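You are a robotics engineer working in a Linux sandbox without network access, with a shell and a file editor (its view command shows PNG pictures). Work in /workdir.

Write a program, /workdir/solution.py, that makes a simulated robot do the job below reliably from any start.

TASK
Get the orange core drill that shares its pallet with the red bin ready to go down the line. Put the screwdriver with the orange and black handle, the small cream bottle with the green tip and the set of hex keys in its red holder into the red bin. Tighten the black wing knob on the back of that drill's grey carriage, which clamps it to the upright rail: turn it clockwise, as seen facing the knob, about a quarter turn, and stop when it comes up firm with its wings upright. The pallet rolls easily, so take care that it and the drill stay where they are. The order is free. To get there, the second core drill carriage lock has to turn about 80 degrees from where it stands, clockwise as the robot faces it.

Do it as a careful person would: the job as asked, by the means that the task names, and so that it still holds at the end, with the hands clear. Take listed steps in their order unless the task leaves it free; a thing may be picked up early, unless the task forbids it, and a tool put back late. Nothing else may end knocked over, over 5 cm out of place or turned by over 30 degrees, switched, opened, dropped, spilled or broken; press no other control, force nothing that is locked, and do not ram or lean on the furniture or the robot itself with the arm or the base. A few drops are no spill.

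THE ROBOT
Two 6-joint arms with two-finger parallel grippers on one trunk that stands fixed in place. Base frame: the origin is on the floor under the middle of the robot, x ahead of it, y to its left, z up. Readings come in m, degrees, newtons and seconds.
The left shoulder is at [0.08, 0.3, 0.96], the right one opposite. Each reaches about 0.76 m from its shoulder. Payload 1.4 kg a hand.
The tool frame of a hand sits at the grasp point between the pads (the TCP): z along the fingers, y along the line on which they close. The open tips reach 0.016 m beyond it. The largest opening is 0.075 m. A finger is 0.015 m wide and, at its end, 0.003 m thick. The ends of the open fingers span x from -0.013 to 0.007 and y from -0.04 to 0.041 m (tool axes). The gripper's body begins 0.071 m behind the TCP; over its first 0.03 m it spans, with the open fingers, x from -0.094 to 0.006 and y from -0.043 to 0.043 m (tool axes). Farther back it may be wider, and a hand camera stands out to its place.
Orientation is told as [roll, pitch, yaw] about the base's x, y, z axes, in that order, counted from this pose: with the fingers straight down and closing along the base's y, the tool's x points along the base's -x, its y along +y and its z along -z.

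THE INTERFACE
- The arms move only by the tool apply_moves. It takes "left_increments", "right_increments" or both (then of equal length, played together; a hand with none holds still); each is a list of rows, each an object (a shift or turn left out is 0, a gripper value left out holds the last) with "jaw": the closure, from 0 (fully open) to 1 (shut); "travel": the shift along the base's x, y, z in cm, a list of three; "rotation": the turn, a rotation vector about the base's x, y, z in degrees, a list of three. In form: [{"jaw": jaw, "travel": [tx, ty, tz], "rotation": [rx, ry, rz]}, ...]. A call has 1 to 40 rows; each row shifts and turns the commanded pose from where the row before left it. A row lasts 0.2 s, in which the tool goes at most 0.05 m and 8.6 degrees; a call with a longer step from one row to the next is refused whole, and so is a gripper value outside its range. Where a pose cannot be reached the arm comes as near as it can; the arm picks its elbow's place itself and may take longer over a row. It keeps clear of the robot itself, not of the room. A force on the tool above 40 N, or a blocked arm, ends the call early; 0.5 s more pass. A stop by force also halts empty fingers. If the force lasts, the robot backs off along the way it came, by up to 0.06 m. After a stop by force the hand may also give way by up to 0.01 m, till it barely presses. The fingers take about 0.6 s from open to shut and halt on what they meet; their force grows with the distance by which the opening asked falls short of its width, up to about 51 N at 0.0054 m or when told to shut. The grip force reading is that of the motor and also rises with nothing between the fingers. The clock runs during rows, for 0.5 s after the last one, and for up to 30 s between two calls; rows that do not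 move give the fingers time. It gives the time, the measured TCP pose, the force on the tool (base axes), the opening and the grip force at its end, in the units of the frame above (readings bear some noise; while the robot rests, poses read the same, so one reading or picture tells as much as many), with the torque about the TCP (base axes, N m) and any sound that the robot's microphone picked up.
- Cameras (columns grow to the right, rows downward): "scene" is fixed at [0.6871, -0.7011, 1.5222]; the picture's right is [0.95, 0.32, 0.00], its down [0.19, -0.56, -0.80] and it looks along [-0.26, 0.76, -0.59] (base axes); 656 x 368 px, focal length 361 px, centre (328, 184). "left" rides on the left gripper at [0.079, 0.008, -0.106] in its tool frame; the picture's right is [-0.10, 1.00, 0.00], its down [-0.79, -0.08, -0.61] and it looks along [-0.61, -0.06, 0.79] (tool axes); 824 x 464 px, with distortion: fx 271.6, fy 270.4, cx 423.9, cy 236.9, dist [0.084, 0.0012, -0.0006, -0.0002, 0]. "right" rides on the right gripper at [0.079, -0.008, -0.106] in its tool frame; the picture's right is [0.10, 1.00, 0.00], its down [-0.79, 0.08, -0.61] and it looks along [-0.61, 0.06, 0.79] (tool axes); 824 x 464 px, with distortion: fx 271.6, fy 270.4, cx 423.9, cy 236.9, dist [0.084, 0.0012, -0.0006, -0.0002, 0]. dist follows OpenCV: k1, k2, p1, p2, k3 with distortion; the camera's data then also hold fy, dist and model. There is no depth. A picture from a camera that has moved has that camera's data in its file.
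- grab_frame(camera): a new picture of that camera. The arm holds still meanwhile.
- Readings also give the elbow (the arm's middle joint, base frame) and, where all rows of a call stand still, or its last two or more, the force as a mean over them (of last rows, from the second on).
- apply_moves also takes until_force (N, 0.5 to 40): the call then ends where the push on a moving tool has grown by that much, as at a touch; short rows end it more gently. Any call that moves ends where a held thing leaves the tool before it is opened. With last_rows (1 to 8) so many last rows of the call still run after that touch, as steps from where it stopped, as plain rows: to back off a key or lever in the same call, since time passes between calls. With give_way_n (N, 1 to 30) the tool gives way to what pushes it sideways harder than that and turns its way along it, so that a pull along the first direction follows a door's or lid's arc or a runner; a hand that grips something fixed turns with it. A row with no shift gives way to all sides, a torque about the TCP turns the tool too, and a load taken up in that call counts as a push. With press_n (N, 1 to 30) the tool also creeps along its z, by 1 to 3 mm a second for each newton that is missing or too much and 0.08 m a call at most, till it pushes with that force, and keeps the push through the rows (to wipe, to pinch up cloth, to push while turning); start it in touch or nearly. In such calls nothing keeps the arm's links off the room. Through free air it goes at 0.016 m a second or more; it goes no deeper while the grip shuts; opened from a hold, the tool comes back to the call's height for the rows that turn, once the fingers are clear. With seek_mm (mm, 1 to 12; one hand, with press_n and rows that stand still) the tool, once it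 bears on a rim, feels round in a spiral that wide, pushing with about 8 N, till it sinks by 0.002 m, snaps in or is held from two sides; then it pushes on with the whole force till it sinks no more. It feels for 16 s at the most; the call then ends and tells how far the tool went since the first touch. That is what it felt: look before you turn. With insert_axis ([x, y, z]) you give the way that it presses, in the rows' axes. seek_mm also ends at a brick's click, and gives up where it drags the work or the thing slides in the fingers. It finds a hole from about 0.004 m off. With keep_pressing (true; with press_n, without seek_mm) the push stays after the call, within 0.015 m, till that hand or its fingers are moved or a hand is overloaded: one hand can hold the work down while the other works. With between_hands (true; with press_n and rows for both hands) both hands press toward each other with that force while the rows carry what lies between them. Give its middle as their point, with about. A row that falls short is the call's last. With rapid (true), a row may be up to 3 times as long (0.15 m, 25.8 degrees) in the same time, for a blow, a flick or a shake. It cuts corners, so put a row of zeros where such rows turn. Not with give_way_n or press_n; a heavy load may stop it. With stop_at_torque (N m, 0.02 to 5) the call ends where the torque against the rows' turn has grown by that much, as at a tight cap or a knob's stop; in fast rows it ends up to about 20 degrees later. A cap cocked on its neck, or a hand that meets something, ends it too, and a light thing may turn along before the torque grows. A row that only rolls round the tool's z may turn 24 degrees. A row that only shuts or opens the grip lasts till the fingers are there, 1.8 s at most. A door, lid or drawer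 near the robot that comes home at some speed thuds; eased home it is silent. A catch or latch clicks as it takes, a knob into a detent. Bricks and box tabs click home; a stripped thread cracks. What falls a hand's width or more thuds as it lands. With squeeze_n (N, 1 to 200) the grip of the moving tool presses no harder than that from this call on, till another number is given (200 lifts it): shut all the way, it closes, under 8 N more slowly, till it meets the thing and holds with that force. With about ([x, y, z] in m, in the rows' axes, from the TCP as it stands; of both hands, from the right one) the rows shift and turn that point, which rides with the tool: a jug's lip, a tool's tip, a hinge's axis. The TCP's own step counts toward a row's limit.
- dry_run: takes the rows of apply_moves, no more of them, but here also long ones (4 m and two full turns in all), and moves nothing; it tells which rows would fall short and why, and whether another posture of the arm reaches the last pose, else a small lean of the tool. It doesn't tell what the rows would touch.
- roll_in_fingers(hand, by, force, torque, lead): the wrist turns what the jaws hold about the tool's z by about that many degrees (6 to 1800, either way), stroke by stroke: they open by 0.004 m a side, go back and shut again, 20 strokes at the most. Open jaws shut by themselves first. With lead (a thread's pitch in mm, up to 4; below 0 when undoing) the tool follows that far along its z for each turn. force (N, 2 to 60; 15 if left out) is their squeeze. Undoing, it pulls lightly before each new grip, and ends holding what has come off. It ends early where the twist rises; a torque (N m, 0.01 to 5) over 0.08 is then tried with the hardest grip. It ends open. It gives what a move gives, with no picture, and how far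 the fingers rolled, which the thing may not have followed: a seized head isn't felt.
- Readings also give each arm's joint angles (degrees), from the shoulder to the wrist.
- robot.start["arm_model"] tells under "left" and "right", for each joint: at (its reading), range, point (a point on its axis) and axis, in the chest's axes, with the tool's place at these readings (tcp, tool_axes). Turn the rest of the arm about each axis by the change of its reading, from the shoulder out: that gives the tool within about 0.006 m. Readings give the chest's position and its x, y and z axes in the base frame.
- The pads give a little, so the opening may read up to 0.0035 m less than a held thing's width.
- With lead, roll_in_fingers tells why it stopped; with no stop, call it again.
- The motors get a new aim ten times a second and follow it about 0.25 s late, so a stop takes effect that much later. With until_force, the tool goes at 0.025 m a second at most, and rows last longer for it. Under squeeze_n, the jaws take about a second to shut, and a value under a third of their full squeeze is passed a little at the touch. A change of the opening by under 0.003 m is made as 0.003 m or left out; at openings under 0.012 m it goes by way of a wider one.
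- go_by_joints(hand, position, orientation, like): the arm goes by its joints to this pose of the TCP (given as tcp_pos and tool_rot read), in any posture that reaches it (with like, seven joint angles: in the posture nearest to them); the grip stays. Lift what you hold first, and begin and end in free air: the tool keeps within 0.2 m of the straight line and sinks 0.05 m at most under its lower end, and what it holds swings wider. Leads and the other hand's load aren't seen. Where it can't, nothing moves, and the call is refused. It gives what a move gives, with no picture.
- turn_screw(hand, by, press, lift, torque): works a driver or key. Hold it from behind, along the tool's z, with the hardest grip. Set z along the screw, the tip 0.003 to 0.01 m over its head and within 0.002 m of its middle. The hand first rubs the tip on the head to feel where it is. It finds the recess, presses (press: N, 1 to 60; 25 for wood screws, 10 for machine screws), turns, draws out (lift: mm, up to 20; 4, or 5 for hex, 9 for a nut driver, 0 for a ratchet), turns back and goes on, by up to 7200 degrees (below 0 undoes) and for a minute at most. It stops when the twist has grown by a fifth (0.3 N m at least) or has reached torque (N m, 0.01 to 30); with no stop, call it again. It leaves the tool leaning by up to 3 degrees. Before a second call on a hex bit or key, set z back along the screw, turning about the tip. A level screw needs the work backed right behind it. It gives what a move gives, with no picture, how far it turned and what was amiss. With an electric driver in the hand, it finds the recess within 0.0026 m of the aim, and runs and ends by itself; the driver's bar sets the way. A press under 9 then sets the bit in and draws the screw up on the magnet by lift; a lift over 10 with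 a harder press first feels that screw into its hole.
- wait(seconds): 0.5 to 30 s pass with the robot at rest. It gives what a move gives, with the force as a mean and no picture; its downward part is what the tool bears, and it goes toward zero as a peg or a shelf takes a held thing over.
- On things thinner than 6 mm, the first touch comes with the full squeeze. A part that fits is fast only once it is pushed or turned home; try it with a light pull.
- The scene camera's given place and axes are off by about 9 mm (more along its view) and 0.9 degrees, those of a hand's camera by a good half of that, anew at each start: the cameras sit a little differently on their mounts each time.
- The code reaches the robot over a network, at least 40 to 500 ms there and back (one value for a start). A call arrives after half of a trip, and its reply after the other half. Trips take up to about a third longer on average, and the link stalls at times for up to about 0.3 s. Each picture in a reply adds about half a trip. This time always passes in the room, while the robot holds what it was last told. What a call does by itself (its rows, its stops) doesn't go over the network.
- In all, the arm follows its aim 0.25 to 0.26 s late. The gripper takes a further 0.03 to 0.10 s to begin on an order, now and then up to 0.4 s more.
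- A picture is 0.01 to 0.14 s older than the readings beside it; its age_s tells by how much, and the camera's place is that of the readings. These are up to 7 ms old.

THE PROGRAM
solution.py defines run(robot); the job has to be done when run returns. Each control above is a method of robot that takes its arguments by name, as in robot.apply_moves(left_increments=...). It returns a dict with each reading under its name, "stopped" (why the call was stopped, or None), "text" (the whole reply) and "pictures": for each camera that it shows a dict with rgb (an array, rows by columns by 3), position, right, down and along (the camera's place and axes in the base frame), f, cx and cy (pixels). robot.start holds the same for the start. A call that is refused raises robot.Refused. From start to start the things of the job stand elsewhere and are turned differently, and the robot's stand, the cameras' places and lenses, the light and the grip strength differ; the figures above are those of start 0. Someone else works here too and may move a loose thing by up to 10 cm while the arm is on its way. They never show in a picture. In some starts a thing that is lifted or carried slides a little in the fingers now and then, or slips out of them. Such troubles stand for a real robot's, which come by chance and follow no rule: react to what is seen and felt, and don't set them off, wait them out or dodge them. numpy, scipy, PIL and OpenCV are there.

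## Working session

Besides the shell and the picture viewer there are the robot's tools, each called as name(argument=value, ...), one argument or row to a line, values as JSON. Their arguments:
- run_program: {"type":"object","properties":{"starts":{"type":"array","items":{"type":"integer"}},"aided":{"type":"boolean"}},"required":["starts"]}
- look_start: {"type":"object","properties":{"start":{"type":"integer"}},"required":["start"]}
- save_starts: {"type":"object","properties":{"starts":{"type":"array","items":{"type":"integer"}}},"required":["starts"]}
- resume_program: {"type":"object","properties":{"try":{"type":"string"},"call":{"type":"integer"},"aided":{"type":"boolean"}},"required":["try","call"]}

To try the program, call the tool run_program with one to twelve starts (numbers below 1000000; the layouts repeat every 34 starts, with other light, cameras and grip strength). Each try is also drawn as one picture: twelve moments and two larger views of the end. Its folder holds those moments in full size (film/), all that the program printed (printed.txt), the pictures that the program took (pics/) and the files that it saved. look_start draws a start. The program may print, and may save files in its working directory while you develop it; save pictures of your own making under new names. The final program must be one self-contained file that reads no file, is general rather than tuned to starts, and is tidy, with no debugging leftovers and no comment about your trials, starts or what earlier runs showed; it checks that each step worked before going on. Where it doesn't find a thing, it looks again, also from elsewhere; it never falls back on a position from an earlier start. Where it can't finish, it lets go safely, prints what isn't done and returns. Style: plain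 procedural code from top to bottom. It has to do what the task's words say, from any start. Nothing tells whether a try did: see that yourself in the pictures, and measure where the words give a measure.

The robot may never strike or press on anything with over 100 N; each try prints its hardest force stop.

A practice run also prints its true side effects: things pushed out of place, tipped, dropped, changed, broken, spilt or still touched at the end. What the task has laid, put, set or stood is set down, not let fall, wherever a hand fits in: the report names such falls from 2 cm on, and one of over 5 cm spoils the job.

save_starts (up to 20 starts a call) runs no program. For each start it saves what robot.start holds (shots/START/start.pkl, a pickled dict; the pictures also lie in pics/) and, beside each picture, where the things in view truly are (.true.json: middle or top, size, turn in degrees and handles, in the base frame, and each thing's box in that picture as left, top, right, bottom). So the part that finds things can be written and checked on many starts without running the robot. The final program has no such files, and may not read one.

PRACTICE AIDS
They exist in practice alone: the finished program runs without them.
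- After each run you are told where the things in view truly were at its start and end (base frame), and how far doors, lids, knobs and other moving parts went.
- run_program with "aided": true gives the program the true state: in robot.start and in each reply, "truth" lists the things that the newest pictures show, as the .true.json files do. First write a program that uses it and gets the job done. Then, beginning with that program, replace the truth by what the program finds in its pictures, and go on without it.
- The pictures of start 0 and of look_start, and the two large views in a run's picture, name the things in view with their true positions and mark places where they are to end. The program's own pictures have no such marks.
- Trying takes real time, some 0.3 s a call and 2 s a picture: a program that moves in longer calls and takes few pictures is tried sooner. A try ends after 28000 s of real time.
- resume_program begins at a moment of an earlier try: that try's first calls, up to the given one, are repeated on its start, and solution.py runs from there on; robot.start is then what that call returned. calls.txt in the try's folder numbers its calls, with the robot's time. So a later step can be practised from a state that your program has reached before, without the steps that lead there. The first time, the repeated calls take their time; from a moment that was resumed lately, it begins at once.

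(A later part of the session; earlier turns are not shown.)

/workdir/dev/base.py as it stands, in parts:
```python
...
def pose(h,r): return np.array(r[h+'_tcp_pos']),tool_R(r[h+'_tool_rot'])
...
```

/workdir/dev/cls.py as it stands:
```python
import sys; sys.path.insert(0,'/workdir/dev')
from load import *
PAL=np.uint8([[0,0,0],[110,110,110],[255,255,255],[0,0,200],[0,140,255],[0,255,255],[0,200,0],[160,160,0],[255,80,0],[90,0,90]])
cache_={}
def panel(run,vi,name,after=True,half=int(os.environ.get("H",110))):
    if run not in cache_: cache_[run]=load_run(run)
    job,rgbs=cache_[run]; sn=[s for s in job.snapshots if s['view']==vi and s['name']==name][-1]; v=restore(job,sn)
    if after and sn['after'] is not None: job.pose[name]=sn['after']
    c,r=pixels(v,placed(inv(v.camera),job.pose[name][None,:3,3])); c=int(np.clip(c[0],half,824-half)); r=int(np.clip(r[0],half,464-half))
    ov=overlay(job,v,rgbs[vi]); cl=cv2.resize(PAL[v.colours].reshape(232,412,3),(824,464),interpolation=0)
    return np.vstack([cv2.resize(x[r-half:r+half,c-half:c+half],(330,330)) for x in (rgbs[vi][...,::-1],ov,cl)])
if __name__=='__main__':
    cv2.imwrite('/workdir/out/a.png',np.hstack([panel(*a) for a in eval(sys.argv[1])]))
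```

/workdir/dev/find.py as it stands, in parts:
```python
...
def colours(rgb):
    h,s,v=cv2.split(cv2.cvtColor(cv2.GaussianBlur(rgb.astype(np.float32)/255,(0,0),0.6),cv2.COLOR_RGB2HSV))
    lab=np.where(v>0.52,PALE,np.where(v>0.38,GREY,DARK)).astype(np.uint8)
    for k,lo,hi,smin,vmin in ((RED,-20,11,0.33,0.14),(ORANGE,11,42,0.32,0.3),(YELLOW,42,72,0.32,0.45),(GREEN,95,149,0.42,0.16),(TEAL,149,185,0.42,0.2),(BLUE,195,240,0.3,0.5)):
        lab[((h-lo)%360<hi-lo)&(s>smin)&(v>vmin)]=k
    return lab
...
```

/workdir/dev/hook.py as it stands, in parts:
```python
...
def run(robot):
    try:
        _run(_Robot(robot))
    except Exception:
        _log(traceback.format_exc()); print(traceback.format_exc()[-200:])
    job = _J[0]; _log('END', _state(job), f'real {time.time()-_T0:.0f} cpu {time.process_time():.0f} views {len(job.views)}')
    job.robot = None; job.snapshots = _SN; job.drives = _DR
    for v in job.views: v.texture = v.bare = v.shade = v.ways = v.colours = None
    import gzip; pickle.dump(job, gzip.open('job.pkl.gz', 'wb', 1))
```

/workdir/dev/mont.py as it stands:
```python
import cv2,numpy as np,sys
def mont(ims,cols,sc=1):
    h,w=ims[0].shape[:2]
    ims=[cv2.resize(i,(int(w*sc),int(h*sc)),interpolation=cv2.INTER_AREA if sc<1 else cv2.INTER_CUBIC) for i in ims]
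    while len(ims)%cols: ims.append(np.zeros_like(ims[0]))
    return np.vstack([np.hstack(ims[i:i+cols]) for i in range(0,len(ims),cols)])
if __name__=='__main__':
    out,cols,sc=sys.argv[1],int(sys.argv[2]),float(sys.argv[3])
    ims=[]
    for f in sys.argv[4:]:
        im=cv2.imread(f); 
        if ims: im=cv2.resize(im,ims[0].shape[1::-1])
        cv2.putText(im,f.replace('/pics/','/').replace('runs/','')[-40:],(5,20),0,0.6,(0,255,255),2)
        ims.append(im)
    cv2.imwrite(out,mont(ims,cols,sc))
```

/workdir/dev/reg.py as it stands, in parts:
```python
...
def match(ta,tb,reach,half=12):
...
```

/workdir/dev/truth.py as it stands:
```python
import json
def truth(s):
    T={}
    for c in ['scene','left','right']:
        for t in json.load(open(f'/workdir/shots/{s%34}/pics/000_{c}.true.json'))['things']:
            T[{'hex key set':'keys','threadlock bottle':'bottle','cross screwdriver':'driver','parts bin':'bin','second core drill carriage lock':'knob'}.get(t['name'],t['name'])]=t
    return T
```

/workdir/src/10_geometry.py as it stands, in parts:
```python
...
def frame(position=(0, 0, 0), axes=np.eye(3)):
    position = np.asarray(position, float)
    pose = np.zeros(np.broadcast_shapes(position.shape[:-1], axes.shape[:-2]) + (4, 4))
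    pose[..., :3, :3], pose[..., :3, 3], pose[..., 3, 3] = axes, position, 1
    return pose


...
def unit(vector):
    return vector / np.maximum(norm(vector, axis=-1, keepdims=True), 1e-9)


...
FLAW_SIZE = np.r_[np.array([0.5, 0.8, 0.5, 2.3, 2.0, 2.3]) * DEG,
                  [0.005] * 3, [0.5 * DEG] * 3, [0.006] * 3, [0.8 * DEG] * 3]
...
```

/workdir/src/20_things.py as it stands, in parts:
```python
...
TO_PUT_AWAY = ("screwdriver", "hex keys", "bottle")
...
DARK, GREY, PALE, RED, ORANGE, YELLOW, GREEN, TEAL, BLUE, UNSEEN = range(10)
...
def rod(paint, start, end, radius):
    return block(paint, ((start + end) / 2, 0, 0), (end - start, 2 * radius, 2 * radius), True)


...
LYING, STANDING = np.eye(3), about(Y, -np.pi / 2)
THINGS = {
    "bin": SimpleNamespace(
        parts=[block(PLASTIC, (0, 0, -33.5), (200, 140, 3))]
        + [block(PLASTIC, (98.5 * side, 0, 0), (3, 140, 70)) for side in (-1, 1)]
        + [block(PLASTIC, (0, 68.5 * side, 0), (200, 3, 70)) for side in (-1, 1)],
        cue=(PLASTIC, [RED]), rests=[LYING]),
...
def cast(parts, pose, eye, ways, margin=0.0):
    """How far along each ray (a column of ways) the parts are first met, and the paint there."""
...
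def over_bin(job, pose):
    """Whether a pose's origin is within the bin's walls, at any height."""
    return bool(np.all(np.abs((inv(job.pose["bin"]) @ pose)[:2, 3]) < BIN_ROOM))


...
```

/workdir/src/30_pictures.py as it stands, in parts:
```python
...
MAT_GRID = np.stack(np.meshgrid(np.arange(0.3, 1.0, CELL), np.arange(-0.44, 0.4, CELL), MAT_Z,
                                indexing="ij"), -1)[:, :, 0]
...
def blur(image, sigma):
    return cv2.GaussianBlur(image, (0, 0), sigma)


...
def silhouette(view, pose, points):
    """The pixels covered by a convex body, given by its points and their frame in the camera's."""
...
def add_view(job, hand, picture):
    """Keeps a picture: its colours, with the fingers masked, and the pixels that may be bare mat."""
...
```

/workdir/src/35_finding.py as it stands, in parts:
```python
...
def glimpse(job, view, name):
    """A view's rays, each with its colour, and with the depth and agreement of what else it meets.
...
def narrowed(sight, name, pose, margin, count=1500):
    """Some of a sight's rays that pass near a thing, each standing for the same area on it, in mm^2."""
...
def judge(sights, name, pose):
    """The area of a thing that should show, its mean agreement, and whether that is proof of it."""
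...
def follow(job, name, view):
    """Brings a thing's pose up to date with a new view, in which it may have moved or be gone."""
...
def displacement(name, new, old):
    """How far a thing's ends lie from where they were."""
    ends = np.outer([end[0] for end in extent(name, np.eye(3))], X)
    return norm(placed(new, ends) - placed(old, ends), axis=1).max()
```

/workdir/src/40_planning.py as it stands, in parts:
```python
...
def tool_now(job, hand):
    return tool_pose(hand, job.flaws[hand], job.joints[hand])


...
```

```bash
cd /workdir; python - <<'E'
import re
def show(run,t0,t1):
    print('==',run)
    for l in open(f'runs/{run}/log.txt'):
        m=re.match(r'\[\s*(\d+)\]',l)
        if m and t0<=int(m[1])<=t1: print(re.sub(r'knob[^|]*\| ','',l.rstrip())[:175])
show('014_start19',245,290); show('014_start20',240,282); show('014_start14',255,362)
E
```

```text
== 014_start19
[  245] look 32 left links 6 play 0.7: bin -8,-10,0 -0.7 | bott LOST | hex  -7,-11,-4 0.9 | scre -12,-7,-5 1.5
[  245]   search bottle 2 False
[  250]   search bottle 1 True
[  250] look 33 left links 6 play 1.3: bin -11,-11,0 -1.2 | bott -14,-9,0 | hex  -10,-13,-4 0.4 | scre -15,-7,-5 1.0
[  250] PLAN call 124 bottle left bin=True cost 2.4 tilt 56 open 75 spot [540.5  94.3 787. ] drop 2
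[  255]   jaw left 75 -> 74.6
[  259]   search bottle 1 False
[  259] look 34 left links 3 play 1.0: bin -11,-11,0 -1.2 | bott -13,-8,0 | hex  -10,-13,-4 0.4 | scre -15,-7,-5 1.0
[  263]   glide left [607.6 -86.5 814.3] err [-1.3  0.9 -3. ] 0.6 F [-2.0, 1.4, 1.5] w 74.6
[  263]   search bottle 1 False
[  263] look 35 left links 3 play 0.7: bin -11,-11,0 -1.2 | bott LOST | hex  -10,-13,-4 0.4 | scre -15,-7,-5 1.0
[  263] SETBACK call 129 the place of the bottle has changed
[  271]   jaw left 0 -> 9.9
[  277]    TRUTH moved bottle [-251.  418.  150.] tilt 61
[  277]   search bottle 1 True
[  277] look 36 left links 6 play 1.3: bin -8,-12,0 -0.4 | bott -6,-57,-194 43.1 | hex  -6,-13,-3 0.4 | scre -11,-7,-6 0.9
[  277] PLAN call 133 bottle left bin=True cost 1.8 tilt 52 open 75 spot [533.5  99.  787. ] drop 2
[  284]    TRUTH moved bottle [  31.   13. -897.] tilt 77
[  284]     ['heard: thud, thud, thud']
[  284]   jaw left 75 -> 75.0
[  285]    TRUTH moved bottle [  8. 203. -17.] tilt 90
[  285]   search bottle 1 False
[  285] look 37 left links 6 play 0.6: bin -8,-11,0 0.1 | bott -44,-273,720 -82.5 | hex  -6,-12,-3 0.9 | scre -11,-6,-6 1.4
[  289]   glide left [367.4 289.5 781.2] err [-2.8  1.4 -3.9] 0.5 F [0.5, -0.4, 1.0] w 75.0
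[  289]   search bottle 1 False
[  289] look 38 left links 6 play 0.6: bin -8,-10,0 0.3 | bott LOST | hex  -6,-11,-3 1.1 | scre -11,-6,-6 1.7
[  289] SETBACK call 138 the place of the bottle has changed
== 014_start20
[  241]   glide left [529.8 261.6 745.4] err [0.7 1.1 3.8] 0.3 F [-5.4, 0.6, 1.5] w 35.7
[  244]    TRUTH moved hex keys [ 2.  2. -3.] tilt 11
[  244]   jaw left 49 -> 48.6
[  246]   glide left [530.5 262.1 779.5] err [2.  0.4 1.7] 0.4 F [1.0, 0.1, -1.6] w 48.6
[  248]   glide left [532.5 262.6 841.2] err [ 1.7 -0.5  0. ] 0.2 F [-0.8, 0.7, -2.1] w 48.6
[  248] look 30 left links 3 play 0.4: bin 3,2,0 -0.8 | bott -42,-8,0 | hex  3,4,-7 0.3 | scre -2,2,-3 1.3
[  248] PLAN call 116 bottle left bin=True cost 1.4 tilt 51 open 75 spot [514.6 161.4 787. ] drop 2
[  252]   jaw left 75 -> 74.9
[  256]   search bottle 1 False
[  256] look 31 left links 6 play 0.9: bin 3,2,0 -0.8 | bott -9,11,0 | hex  3,4,-7 0.3 | scre -2,2,-3 1.3
[  256] SETBACK call 119 the place of the bottle has changed
[  256] PLAN call 119 bottle left bin=True cost 1.4 tilt 52 open 72 spot [514.  160.8 787. ] drop 2
[  256]   jaw left 72 -> 74.9
[  262]   search bottle 1 False
[  262] look 32 left links 6 play 0.9: bin 3,2,0 -0.8 | bott -8,11,0 | hex  3,4,-7 0.3 | scre -2,2,-3 1.3
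[  266]   glide left [561.6 -17.9 811.5] err [-0.1  2.1 -2.1] 0.7 F [-1.5, 0.5, 2.0] w 74.9
[  266]   search bottle 1 False
[  266] look 33 left links 4 play 0.8: bin 3,2,0 -0.8 | bott LOST | hex  3,4,-7 0.3 | scre -2,2,-3 1.3
[  266] SETBACK call 123 the place of the bottle has changed
[  274]   jaw left 0 -> 7.6
[  280]    TRUTH moved bottle [-190.  347.  142.] tilt 54
[  280]   search bottle 1 True
[  280] look 34 left links 6 play 1.1: bin 3,4,0 -0.6 | bott 9,-30,-186 57.9 | hex  4,4,-7 0.9 | scre -3,2,-3 1.2
[  280] PLAN call 127 bottle left bin=True cost 6.3 tilt -57 open 67 spot [509.2 163.2 787. ] drop 2
== 014_start14
[  256]   search bottle 1 True
[  256] look 30 left links 6 play 0.6: bin 6,-3,0 -1.0 | bott 5,-2,0 | hex  3,1,0 -0.1 | scre 3,-2,-5 -0.2
[  256] PLAN call 111 hex keys left bin=True cost 5.1 tilt 37 open 53 spot [571.  186.6 746.5] drop 10
[  262]   jaw left 53 -> 52.6
[  266]   search bottle 1 False
[  266] look 31 left links 5 play 0.8: bin 6,-1,0 0.1 | bott 5,-0,0 | hex  3,0,0 -0.6 | scre 3,-1,-5 0.8
[  271]   glide left [563.7  23.7 778.5] err [-1.9  1.6 -3.3] 0.6 F [-0.1, -0.9, 2.2] w 52.6
[  271]   search bottle 1 False
[  271] look 32 left links 2 play 0.5: bin 6,-0,0 0.3 | bott 16,-26,0 | hex  4,-0,0 -0.8 | scre 3,-0,-5 1.0
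[  271] SETBACK call 116 the place of the bottle has changed
[  275] PLAN call 117 hex keys left bin=True cost 4.1 tilt 38 open 69 spot [571.7 189.6 745.3] drop 8
[  278]   jaw left 69 -> 69.4
[  280]   search bottle 1 False
[  280] look 33 left links 6 play 0.5: bin 6,-1,0 -0.0 | bott 16,-26,0 | hex  4,-0,0 -0.5 | scre 3,-1,-5 0.7
[  285]   glide left [558.6  26.  778.5] err [-2.2  1.5 -0.9] 0.4 F [0.1, 0.0, 0.0] w 69.4
[  285]   search bottle 1 False
[  285] look 34 left links 2 play 0.4: bin 6,-1,0 -0.1 | bott 16,-28,0 | hex  5,-1,0 -0.5 | scre 3,-1,-5 0.6
[  290]   glide left [559.5  25.5 738.5] err [-0.8  0.5 -1.3] 0.2 F [-3.8, 2.6, 1.7] w 69.4
[  292]   jaw left 0 -> 35.9
[  294]   glide left [559.2  25.7 827.6] err [-1.8  0.4  0.1] 0.0 F [-3.6, 2.6, -3.2] w 35.9
[  300] look 35 left links 6 play 0.6: bin 6,-0,0 -0.5 | bott 4,-8,0 | hex  5,0,1 0.9 | scre 2,-2,-3 1.0 grip [11.1  0.  -6.7]
[  300] PLAN call 128 hex keys left bin=True cost 2.6 tilt 37 open 69 spot [569.8 189.5 746. ] drop 9
[  306]   glide left [576.9 178.7 822.4] err [-0.3  1.  -0.6] 0.5 F [3.4, -0.1, -3.9] w 35.9
[  311]   glide left [576.9 178.7 747.4] err [ 1.8 -1.   2.5] 0.6 F [-7.4, 1.5, 0.9] w 35.9
[  313]   jaw left 49 -> 48.8
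[  315]   glide left [576.7 178.5 774.1] err [ 0.6 -0.4 -0.6] 0.3 F [0.0, -1.2, -1.7] w 48.8
[  317]   glide left [577.3 178.1 833.5] err [-0.5 -0.5 -0.2] 0.1 F [0.3, -1.1, -2.1] w 48.8
[  317] look 36 left links 6 play 0.7: bin 6,-2,0 -0.9 | bott 4,-7,0 | hex  7,-1,-10 -0.6 | scre 1,-3,-3 1.0
[  317] PLAN call 138 bottle left bin=True cost 1.7 tilt 49 open 73 spot [486.9 212.7 787. ] drop 2
[  322]   jaw left 73 -> 72.5
[  326] look 37 left links 6 play 0.6: bin 5,0,0 0.1 | bott 5,-1,0 | hex  6,2,-10 0.3 | scre 1,-1,-3 2.0
[  330]   glide left [515.4 -36.7 816.5] err [-0.6  2.4 -2. ] 0.6 F [-1.0, -1.1, 1.4] w 72.5
[  330] look 38 left links 6 play 1.1: bin 4,0,0 -0.3 | bott 9,-2,0 | hex  5,1,-10 -0.1 | scre -0,-1,-3 1.6
[  334]   glide left [518.7 -37.8 776.5] err [ 0.   0.6 -1.3] 0.3 F [-3.1, 3.2, 1.6] w 72.5
[  338]   jaw left 0 -> 37.1
[  340]   glide left [519.7 -37.8 866.2] err [ 0.1  1.  -2.1] 0.2 F [-0.9, 1.2, -4.0] w 37.1
[  345] look 39 left links 0 play 0.0: bin 4,0,0 -1.4 | bott 5,-4,85 | hex  5,0,-10 -1.7 | scre 2,-2,-3 1.7 grip [-68.    0.  -58.8]
[  345] PLAN call 149 bottle left bin=True cost 171.0 tilt 49 open 73 spot [481.9 213.8 787. ] drop 2
[  345] PLAN call 149 bottle left bin=False cost 183.2 tilt 49 open 73 spot [ 384.5 -121.1  784. ] drop 2
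[  353] look 40 left links 5 play 0.4: bin 4,0,0 -1.4 | bott 12,-9,105 | hex  5,0,-10 -1.7 | scre 2,-2,-3 1.7 grip [-83.   0. -75.]
[  353] PLAN call 151 bottle left bin=False cost 233.3 tilt 49 open 73 spot [ 384.4 -120.8  784. ] drop 2
[  353] PLAN call 151 bottle left bin=False cost 233.3 tilt 49 open 73 spot [ 384.3 -120.6  784. ] drop 2
[  360]   glide left [ 377.8 -113.9  747.5] err [ 11.4 -16.7  26.9] 5.4 F [-3.8, 3.3, 8.6] w 37.1
```

```bash
cd /workdir; sed -i 's/    job.robot = None; job.snapshots/    job.robot = job.plan = None; job.snapshots/' dev/hook.py; H=170 OMP_NUM_THREADS=1 timeout 550 python - <<'E'
import sys; sys.path.insert(0,'/workdir/dev')
import cv2, numpy as np
from load import *
from cls import PAL
ims=[]
for run,vi in (('014_start19',34),('014_start19',35),('014_start20',33),('014_start14',32),('014_start14',39),('014_start22',None)):
    if vi is None: continue
    rgb=cv2.imread(f'runs/{run}/raw{vi:03d}.png'); ov=cv2.imread(f'runs/{run}/look{vi:03d}.jpg')
    ims.append(np.vstack([rgb[:400,200:650],ov[:400,200:650]]))
cv2.imwrite('out/a.png',cv2.resize(np.hstack(ims),None,fx=0.8,fy=0.8))
E
```

```text
(no output)
```

View /workdir/out/a.png

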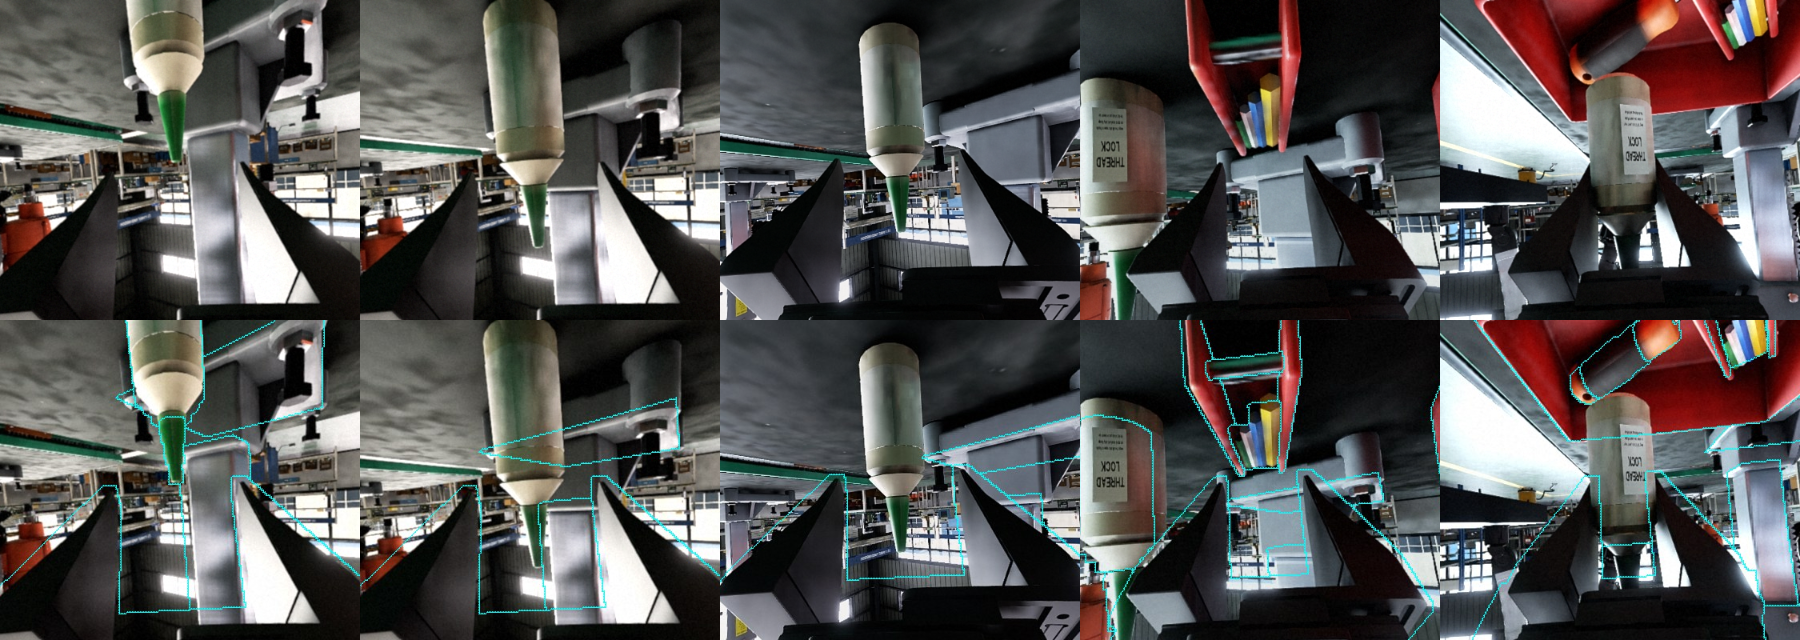

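```bash
cd /workdir; cat > dev/mkcases.py <<'E'
import sys; sys.path.insert(0,'/workdir/dev')
from load import *
import gzip
cases=[]
for run in sorted(os.listdir('/workdir/runs')):
    if run<'011': continue
    try: job=pickle.load(gzip.open(f'/workdir/runs/{run}/job.pkl.gz'))
    except Exception: print('skip',run); continue
    seen={}
    for sn in job.snapshots:
        if sn['name']=='knob': continue
        seen.setdefault(sn['view'],[]).append(sn)
    for k,(vi,S) in enumerate(seen.items()):
        if k>32: break
        v=job.views[vi]; sn=S[-1]; pose=dict(sn['pose']); lost=set(sn['lost'])
        if sn['after'] is not None: pose[sn['name']]=sn['after']
        cases.append(dict(run=run,vi=vi,meta=v.meta,hand=v.hand,opening=v.opening,mount=job.mount,camera=sn['camera'],pose=pose,lost=lost,held=sn['held'],holder=sn['holder'],joints=sn['joints'],flaws=sn['flaws'],truth=sn['truth'],before={s['name']:s['pose'][s['name']] for s in S}))
pickle.dump(cases,open('/workdir/out/cases.pkl','wb')); print(len(cases))
E
cat > dev/cases.py <<'E'
import sys; sys.path.insert(0,'/workdir/dev')
from load import *
CASES=pickle.load(open('/workdir/out/cases.pkl','rb'))
def setup(c):
    rgb=cv2.imread(f"/workdir/runs/{c['run']}/raw{c['vi']:03d}.png")[...,::-1].copy(); h=c['hand']
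    job=SimpleNamespace(mount=c['mount'],fit={h:c['flaws'][h]/FLAW_SIZE},flaws=c['flaws'],opening={h:c['opening']},calibrated=True,views=[],pose=dict(c['pose']),lost=set(c['lost']),held=c['held'],holder=c['holder'],joints=c['joints'])
    v=add_view(job,h,dict(c['meta'],rgb=rgb)); v.camera=c['camera']
    if job.held: job.grip=inv(tool_now(job,job.holder))@job.pose[job.held]
    return job,v,rgb
def true_bottle(c):
    t=c['truth']['bottle']
    if t.get('tilt',0)>3 or abs(t['centre'][2]-0.784)>0.004: return None
    off=(c['pose']['bin'][:3,3]-c['truth']['bin']['centre'])*[1,1,0]
    return frame(t['centre']+off,STANDING) if norm(off)<0.022 else None
E
OMP_NUM_THREADS=1 python dev/mkcases.py
cat > dev/bstat.py <<'E'
from cases import *
rows=[]; crops=[]
bands=[rod(1,-60,-52,15),rod(2,-44,-4,15),rod(3,4,15,15),rod(4,17,26,9),rod(5,31,55,3)]
for c in CASES[::2]:
    P=true_bottle(c)
    if P is None or c['held']=='bottle' or 'bottle' in c['lost']: continue
    job,v,rgb=setup(c); s=glimpse(job,v,'bottle'); d,p=cast(bands,P,s.eye,s.ways); vis=(d<s.depth)&(s.colours!=UNSEEN)
    if (vis&(p==2)).sum()<60: continue
    col=blur(np.float32(rgb)/255,1)[::2,::2].reshape(-1,3)
    ring=(cast(THINGS['bottle'].parts,P,s.eye,s.ways,0.03)[0]<9)&(cast(THINGS['bottle'].parts,P,s.eye,s.ways,0.008)[0]>9)&(s.depth>9)&(s.colours!=UNSEEN)&(s.explained==0)
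    mat=v.bare&silhouette(v,inv(v.camera),MAT_GRID[50:250:5,::5].reshape(-1,3)); m=np.median(col[mat[::2,::2].ravel()],0) if mat.sum()>3000 else np.full(3,np.nan)
    elev=np.degrees(np.arcsin(unit(s.eye-P[:3,3])[2]))
    rows.append(dict(run=c['run'],vi=c['vi'],elev=elev,m=m,px={k:col[vis&(p==k)] for k in range(1,6)},ring=col[ring],cl={k:s.colours[vis&(p==k)] for k in range(1,6)}))
pickle.dump(rows,open('/workdir/out/bstat.pkl','wb')); print(len(rows))
E
cd dev; OMP_NUM_THREADS=1 python bstat.py
```

```text
Traceback (most recent call last):
  File "/workdir/dev/mkcases.py", line 17, in <module>
    cases.append(dict(run=run,vi=vi,meta=v.meta,hand=v.hand,opening=v.opening,mount=job.mount,camera=sn['camera'],pose=pose,lost=lost,held=sn['held'],holder=sn['holder'],joints=sn['joints'],flaws=sn['flaws'],truth=sn['truth'],before={s['name']:s['pose'][s['name']] for s in S}))
                                         ^^^^^^
AttributeError: 'types.SimpleNamespace' object has no attribute 'meta'
Traceback (most recent call last):
  File "/workdir/dev/bstat.py", line 1, in <module>
    from cases import *
  File "/workdir/dev/cases.py", line 3, in <module>
    CASES=pickle.load(open('/workdir/out/cases.pkl','rb'))
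                      ~~~~^^^^^^^^^^^^^^^^^^^^^^^^^^^^^^^
FileNotFoundError: [Errno 2] No such file or directory: '/workdir/out/cases.pkl'
```

```bash
cd /workdir/dev; sed -i "s/if run<'011'/if run<'013'/" mkcases.py; export OMP_NUM_THREADS=1; python mkcases.py; sed -i 's/CASES\[::2\]/CASES/' bstat.py; python bstat.py; cat > bstat2.py <<'E'
import pickle,numpy as np,cv2
np.set_printoptions(precision=2,suppress=True,linewidth=170)
R=pickle.load(open('/workdir/out/bstat.pkl','rb'))
def f(px,m):
    if len(px)<10: return '      -      '
    w=px/(m/m.mean()); y=((w[:,0]+w[:,1])/2-w[:,2])/(w.max(1)+0.05)
    return f'v{np.median(px.max(1)):.2f} y{np.median(y):5.2f} '
for r in sorted(R,key=lambda r:(r['cl'][2]==0).mean())[::-1][:45]:
    print(r['run'][4:].ljust(8),f"{r['vi']:3d} el{r['elev']:3.0f} dark{(r['cl'][2]==0).mean():.2f} mat",r['m'],'|',*[f(r['px'][k],r['m']) for k in (1,2,3,4)],'| ring',f(r['ring'],r['m']),'green',f"{(r['cl'][5]==6).mean() if len(r['cl'][5])>5 else -1:.2f}")
print(len(R),np.histogram([(r['cl'][2]==0).mean() for r in R],np.arange(0,1.01,.1))[0])
E
python bstat2.py
```

```text
skip 014_start14
411
192
start19   34 el 28 dark0.75 mat [0.4  0.4  0.37] |       -       v0.41 y 0.18  v0.77 y 0.13  v0.68 y 0.15  | ring v0.36 y-0.01  green 0.99
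start20   32 el 30 dark0.64 mat [0.33 0.35 0.36] |       -       v0.51 y 0.09  v0.66 y 0.16  v0.60 y 0.17  | ring v0.26 y-0.01  green 0.99
start20   31 el 28 dark0.56 mat [0.32 0.34 0.35] |       -       v0.54 y 0.09  v0.78 y 0.15  v0.75 y 0.15  | ring v0.23 y-0.00  green 1.00
start19   27 el 15 dark0.50 mat [0.29 0.28 0.26] | v0.31 y 0.12  v0.45 y 0.07  v0.90 y 0.08  v0.89 y 0.09  | ring v0.22 y 0.00  green 0.95
start19   28 el  3 dark0.43 mat [0.2  0.2  0.18] | v0.22 y 0.16  v0.36 y 0.07  v0.48 y 0.13  v0.88 y 0.05  | ring v0.18 y-0.00  green 0.97
start19   33 el 57 dark0.12 mat [0.27 0.27 0.25] | v0.36 y 0.08  v0.54 y 0.12  v0.91 y 0.07  v0.53 y 0.14  | ring v0.25 y 0.00  green 0.97
start13   20 el 37 dark0.09 mat [0.14 0.14 0.12] | v0.38 y 0.04  v0.40 y 0.06  v0.64 y 0.11  v0.45 y 0.12  | ring v0.12 y 0.00  green 0.63
start0    28 el  9 dark0.06 mat [0.21 0.22 0.2 ] | v0.38 y 0.17  v0.55 y 0.05  v0.59 y 0.15  v0.80 y 0.04  | ring v0.31 y-0.02  green 0.82
start1    20 el 12 dark0.06 mat [0.15 0.16 0.14] |       -       v0.40 y 0.08  v0.45 y 0.14  v0.63 y 0.08  | ring v0.13 y-0.00  green 1.00
start18   25 el 34 dark0.05 mat [0.16 0.17 0.15] | v0.54 y 0.14  v0.73 y 0.03  v0.90 y 0.04  v0.95 y 0.03  | ring v0.17 y-0.00  green 0.53
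start22   30 el 25 dark0.04 mat [0.12 0.12 0.11] | v0.29 y 0.14  v0.44 y 0.07  v0.71 y 0.02  v0.72 y 0.02  | ring v0.17 y-0.03  green 1.00
start1    23 el 11 dark0.04 mat [0.17 0.18 0.15] |       -       v0.46 y 0.09  v0.46 y 0.16  v0.80 y 0.06  | ring v0.25 y-0.02  green 0.22
start22   45 el 18 dark0.04 mat [0.1  0.11 0.09] | v0.26 y 0.14  v0.39 y 0.07  v0.67 y 0.06  v0.70 y 0.03  | ring v0.12 y-0.01  green 0.91
start13   27 el 29 dark0.04 mat [0.21 0.21 0.18] |       -       v0.59 y 0.06  v0.78 y 0.10  v0.74 y 0.11  | ring v0.23 y-0.01  green 0.92
start13   28 el 11 dark0.03 mat [0.2  0.19 0.16] | v0.45 y 0.15  v0.51 y 0.05  v0.41 y 0.19  v0.47 y 0.13  | ring v0.23 y-0.01  green 0.14
start22   38 el 52 dark0.03 mat [0.19 0.2  0.17] | v0.28 y 0.12  v0.47 y 0.11  v0.81 y 0.05  v0.64 y 0.08  | ring v0.21 y-0.01  green 1.00
start4    20 el  4 dark0.03 mat [0.15 0.18 0.19] | v0.54 y 0.14  v0.69 y 0.03  v0.77 y 0.08  v0.92 y 0.03  | ring v0.14 y-0.01  green -1.00
start0    32 el 18 dark0.03 mat [0.25 0.27 0.24] | v0.54 y 0.17  v0.69 y 0.04  v0.65 y 0.16  v0.63 y 0.15  | ring v0.20 y 0.02  green 0.72
start17   32 el 10 dark0.03 mat [0.13 0.13 0.12] | v0.38 y 0.17  v0.45 y 0.07  v0.46 y 0.15  v0.81 y 0.08  | ring v0.23 y-0.03  green -1.00
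start0    31 el 33 dark0.03 mat [0.24 0.26 0.24] |       -       v0.73 y 0.02  v0.84 y 0.05  v0.82 y 0.06  | ring v0.22 y 0.01  green 1.00
start18   26 el 22 dark0.03 mat [0.15 0.16 0.13] | v0.52 y 0.14  v0.70 y 0.03  v0.86 y 0.06  v0.98 y 0.03  | ring v0.16 y-0.00  green -1.00
start4    30 el 18 dark0.02 mat [0.25 0.3  0.3 ] | v0.36 y 0.18  v0.63 y 0.08  v0.76 y 0.11  v0.86 y 0.08  | ring v0.36 y-0.01  green 1.00
start4    19 el 14 dark0.02 mat [0.16 0.2  0.2 ] | v0.58 y 0.14  v0.74 y 0.03  v0.84 y 0.07  v0.96 y 0.04  | ring v0.13 y-0.00  green -1.00
start1    34 el 39 dark0.02 mat [0.22 0.22 0.2 ] |       -       v0.58 y 0.16  v0.94 y 0.03  v0.80 y 0.07  | ring v0.35 y-0.02  green 0.97
start22   44 el 30 dark0.02 mat [0.13 0.14 0.12] | v0.35 y 0.17  v0.46 y 0.11  v0.70 y 0.06  v0.67 y 0.07  | ring v0.15 y-0.01  green 0.92
start0    24 el 26 dark0.01 mat [0.19 0.2  0.18] | v0.49 y 0.13  v0.67 y 0.04  v0.85 y 0.01  v0.88 y 0.00  | ring v0.32 y-0.03  green 0.94
start19   23 el 22 dark0.01 mat [0.21 0.21 0.19] | v0.38 y 0.13  v0.69 y 0.04        -             -       | ring v0.16 y 0.01  green -1.00
start22   47 el 53 dark0.01 mat [0.17 0.18 0.16] | v0.31 y 0.10  v0.48 y 0.11  v0.81 y 0.02  v0.67 y 0.06  | ring v0.21 y-0.02  green 1.00
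start3    33 el 32 dark0.01 mat [0.24 0.26 0.24] |       -       v0.51 y 0.22  v0.74 y 0.11  v0.67 y 0.13  | ring v0.20 y 0.03  green 1.00
start22   28 el 36 dark0.01 mat [0.16 0.17 0.16] | v0.27 y 0.25  v0.48 y 0.15  v0.79 y 0.08        -       | ring v0.31 y-0.01  green -1.00
start1    27 el  4 dark0.01 mat [0.18 0.19 0.16] | v0.39 y 0.15  v0.59 y 0.02  v0.57 y 0.10  v0.88 y-0.04  | ring v0.25 y-0.04  green 0.08
start22   48 el 32 dark0.00 mat [0.19 0.2  0.17] | v0.39 y 0.16  v0.52 y 0.13  v0.79 y 0.08  v0.74 y 0.09  | ring v0.19 y-0.00  green 1.00
start4    33 el 14 dark0.00 mat [0.2  0.24 0.24] | v0.49 y 0.08  v0.54 y 0.08  v0.45 y 0.18  v0.56 y 0.16  | ring v0.15 y 0.00  green 0.61
start15   41 el 12 dark0.00 mat [0.16 0.17 0.17] | v1.00 y 0.06  v1.00 y 0.03  v1.00 y 0.07  v1.00 y 0.07  | ring v0.15 y-0.00  green 0.58
start7    27 el 34 dark0.00 mat [0.19 0.21 0.2 ] |       -       v0.79 y 0.05  v0.90 y 0.07        -       | ring v0.13 y 0.00  green -1.00
start4    26 el 17 dark0.00 mat [0.11 0.11 0.09] | v0.51 y 0.01  v0.62 y-0.01  v0.58 y 0.04        -       | ring v0.12 y-0.01  green -1.00
start13   30 el 29 dark0.00 mat [0.13 0.13 0.11] |       -       v1.00 y-0.08  v1.00 y-0.07  v1.00 y-0.05  | ring v0.16 y-0.02  green 1.00
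start13   24 el 14 dark0.00 mat [0.15 0.16 0.13] | v0.57 y 0.10  v0.72 y-0.01  v0.73 y 0.07  v0.92 y 0.00  | ring v0.18 y-0.02  green -1.00
start8    35 el 30 dark0.00 mat [0.12 0.12 0.1 ] |       -       v0.88 y-0.11  v0.92 y-0.07  v0.90 y-0.06  | ring v0.15 y-0.02  green 0.86
start8    33 el 13 dark0.00 mat [0.12 0.13 0.1 ] | v0.84 y-0.06  v0.91 y-0.12  v0.87 y-0.03  v0.88 y-0.04  | ring v0.12 y 0.01  green 0.70
start8    32 el 31 dark0.00 mat [0.13 0.13 0.1 ] |       -       v0.89 y-0.14  v0.92 y-0.09  v0.88 y-0.07  | ring v0.15 y 0.00  green 0.85
start8    31 el 24 dark0.00 mat [0.17 0.17 0.14] | v0.46 y 0.18  v0.65 y 0.13  v0.87 y 0.01  v0.89 y 0.00  | ring v0.18 y 0.00  green 0.96
start8    30 el 27 dark0.00 mat [0.15 0.15 0.12] | v0.44 y 0.17  v0.61 y 0.13  v0.83 y-0.01  v0.82 y-0.01  | ring v0.16 y-0.00  green 1.00
start8    28 el 22 dark0.00 mat [0.14 0.14 0.11] | v0.88 y-0.05  v0.97 y-0.12  v0.99 y-0.08        -       | ring v0.13 y 0.01  green -1.00
start8    27 el  5 dark0.00 mat [0.13 0.13 0.1 ] | v0.84 y-0.04  v0.94 y-0.13  v0.94 y-0.07  v1.00 y-0.14  | ring v0.12 y 0.01  green -1.00
192 [186   1   0   0   2   1   1   1   0   0]
```

```bash
cd /workdir/dev; export OMP_NUM_THREADS=1; cat > bstat3.py <<'E'
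import pickle,numpy as np
R=pickle.load(open('/workdir/out/bstat.pkl','rb'))
def y(px,m):
    w=px/(m/m.mean()); return (w[:,:2].min(1)-w[:,2])/(w.max(1)+0.15)
for th in (0.03,0.04,0.05,0.06):
    fp=[(y(r['ring'],r['m'])>th).mean() for r in R if len(r['ring'])>50 and np.isfinite(r['m'][0])]
    tp=[(y(r['px'][2],r['m'])[r['cl'][2]==0]>th).mean() for r in R if (r['cl'][2]==0).mean()>0.1]
    print(th,'fp',np.percentile(fp,[50,90,99,100]).round(2),'tp',np.round(tp,2))
E
python bstat3.py
cat > ftest.py <<'E'
"""follow from the right place (should stay) and from a wrong place (should notice)"""
from cases import *
part=int(sys.argv[1]); out=[]
for i,c in list(enumerate(CASES))[part::2]:
    job,v,rgb=setup(c); off=(c['pose']['bin'][:3,3]-c['truth']['bin']['centre'])*[1,1,0]
    if norm(off)>0.022: continue
    for n in TO_PUT_AWAY:
        if n==c['held']: continue
        job.pose=dict(c['pose']); job.lost=set(c['lost'])-{n}; t=np.array(c['truth'][n]['centre'])+off
        P=true_bottle(c) if n=='bottle' else None
        if P is None:
            P=c['pose'].get(n)
            if P is None or n in c['lost'] or norm(P[:3,3]-t)>0.012: continue
        job.pose[n]=P; s=glimpse(job,v,n); near=[narrowed(s,n,P,0.025,2500)]; j=judge(near,n,P)
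        if j.area<200: continue
        follow(job,n,v); a=(n in job.lost,displacement(n,job.pose[n],P),norm(job.pose[n][:3,3]-t),norm(P[:3,3]-t))
        r=np.random.default_rng(i); ang=r.uniform(0,7); W=frame(r.uniform(.04,.1)*np.array([np.cos(ang),np.sin(ang),0]))@P
        job.pose[n]=W; job.lost-={n}; jw=judge([narrowed(s,n,W,0.025,2500)],n,W); b=None
        if not over_bin(job,P) and not over_bin(job,W):
            follow(job,n,v); b=(n in job.lost,displacement(n,job.pose[n],P),displacement(n,job.pose[n],W),jw.area,jw.agreement)
        out.append(dict(i=i,run=c['run'],vi=c['vi'],n=n,area=j.area,ag=j.agreement,proof=j.proof,a=a,b=b,inbin=over_bin(job,P)))
pickle.dump(out,open(f'/workdir/out/ft{part}.pkl','wb'))
E
cat > ftsum.py <<'E'
import pickle,numpy as np
R=sum((pickle.load(open(f'/workdir/out/ft{p}.pkl','rb')) for p in (0,1)),[])
for n in ('bottle','hex keys','screwdriver'):
  for ib in (False,True):
    r=[x for x in R if x['n']==n and x['inbin']==ib]
    if not r: continue
    bad=[x for x in r if x['a'][0] or x['a'][1]>0.013]
    print(n,'bin' if ib else 'mat',len(r),'agreement pct',np.percentile([x['ag'] for x in r],[0,2,10,50]).round(2),'moved pct',(np.percentile([x['a'][1] for x in r],[50,90,98])*1000).round(1),'bad',len(bad))
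    for x in bad[:8]: print('     ',x['i'],x['run'],x['vi'],f"area {x['area']:.0f} ag {x['ag']:.2f} lost {x['a'][0]} d {x['a'][1]*1000:.0f}")
    b=[x for x in r if x['b'] and x['b'][3]>500]
    if b:
        un=[x for x in b if not x['b'][0] and x['b'][1]>0.015 and x['b'][2]<0.015]
        print('   moved away:',len(b),'refound',sum(not x['b'][0] and x['b'][1]<0.015 for x in b),'lost',sum(x['b'][0] for x in b),'elsewhere wrong',sum(not x['b'][0] and x['b'][1]>0.015 and x['b'][2]>0.015 for x in b),'unnoticed',len(un),[(x['i'],int(x['b'][3]),round(float(x['b'][4]),2)) for x in un[:8]])
E
time (python ftest.py 0 & python ftest.py 1; wait); python ftsum.py
```

```text
0.03 fp [0.02 0.08 0.18 0.43] tp [0.97 0.69 0.5  0.83 0.93 0.97]
0.04 fp [0.01 0.05 0.13 0.41] tp [0.88 0.5  0.33 0.79 0.88 0.92]
0.05 fp [0.   0.04 0.1  0.35] tp [0.64 0.34 0.06 0.75 0.75 0.76]
0.06 fp [0.   0.04 0.09 0.22] tp [0.39 0.25 0.   0.71 0.57 0.6 ]
bottle mat 202 agreement pct [-1.   -0.3   0.34  0.75] moved pct [ 1.9  4.  24.2] bad 6
      306 014_start19 30 area 2388 ag -0.31 lost False d 391
      338 014_start20 29 area 1223 ag 0.92 lost False d 25
      342 014_start20 33 area 3136 ag -0.34 lost True d 25
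      370 014_start22 28 area 850 ag 0.38 lost False d 24
      311 014_start19 35 area 3018 ag -0.39 lost True d 24
      339 014_start20 30 area 1679 ag 0.82 lost False d 25
   moved away: 162 refound 75 lost 14 elsewhere wrong 69 unnoticed 4 [(26, 3352, 0.46), (150, 973, -0.41), (340, 3395, -0.04), (171, 1673, 0.56)]
bottle bin 11 agreement pct [0.68 0.69 0.71 0.86] moved pct [1.5 2.3 2.4] bad 0
hex keys mat 152 agreement pct [0.3  0.55 0.68 0.81] moved pct [0.5 1.2 1.6] bad 0
   moved away: 127 refound 103 lost 1 elsewhere wrong 23 unnoticed 0 []
hex keys bin 51 agreement pct [0.68 0.69 0.75 0.85] moved pct [1.  1.8 2.5] bad 0
screwdriver mat 95 agreement pct [0.42 0.53 0.62 0.76] moved pct [0.9 2.1 2.6] bad 0
   moved away: 81 refound 39 lost 5 elsewhere wrong 36 unnoticed 1 [(296, 658, -0.27)]
screwdriver bin 83 agreement pct [0.26 0.39 0.68 0.83] moved pct [1.4 3.  4.4] bad 0
real	5m22.509s
user	9m40.604s
sys	0m24.699s
```

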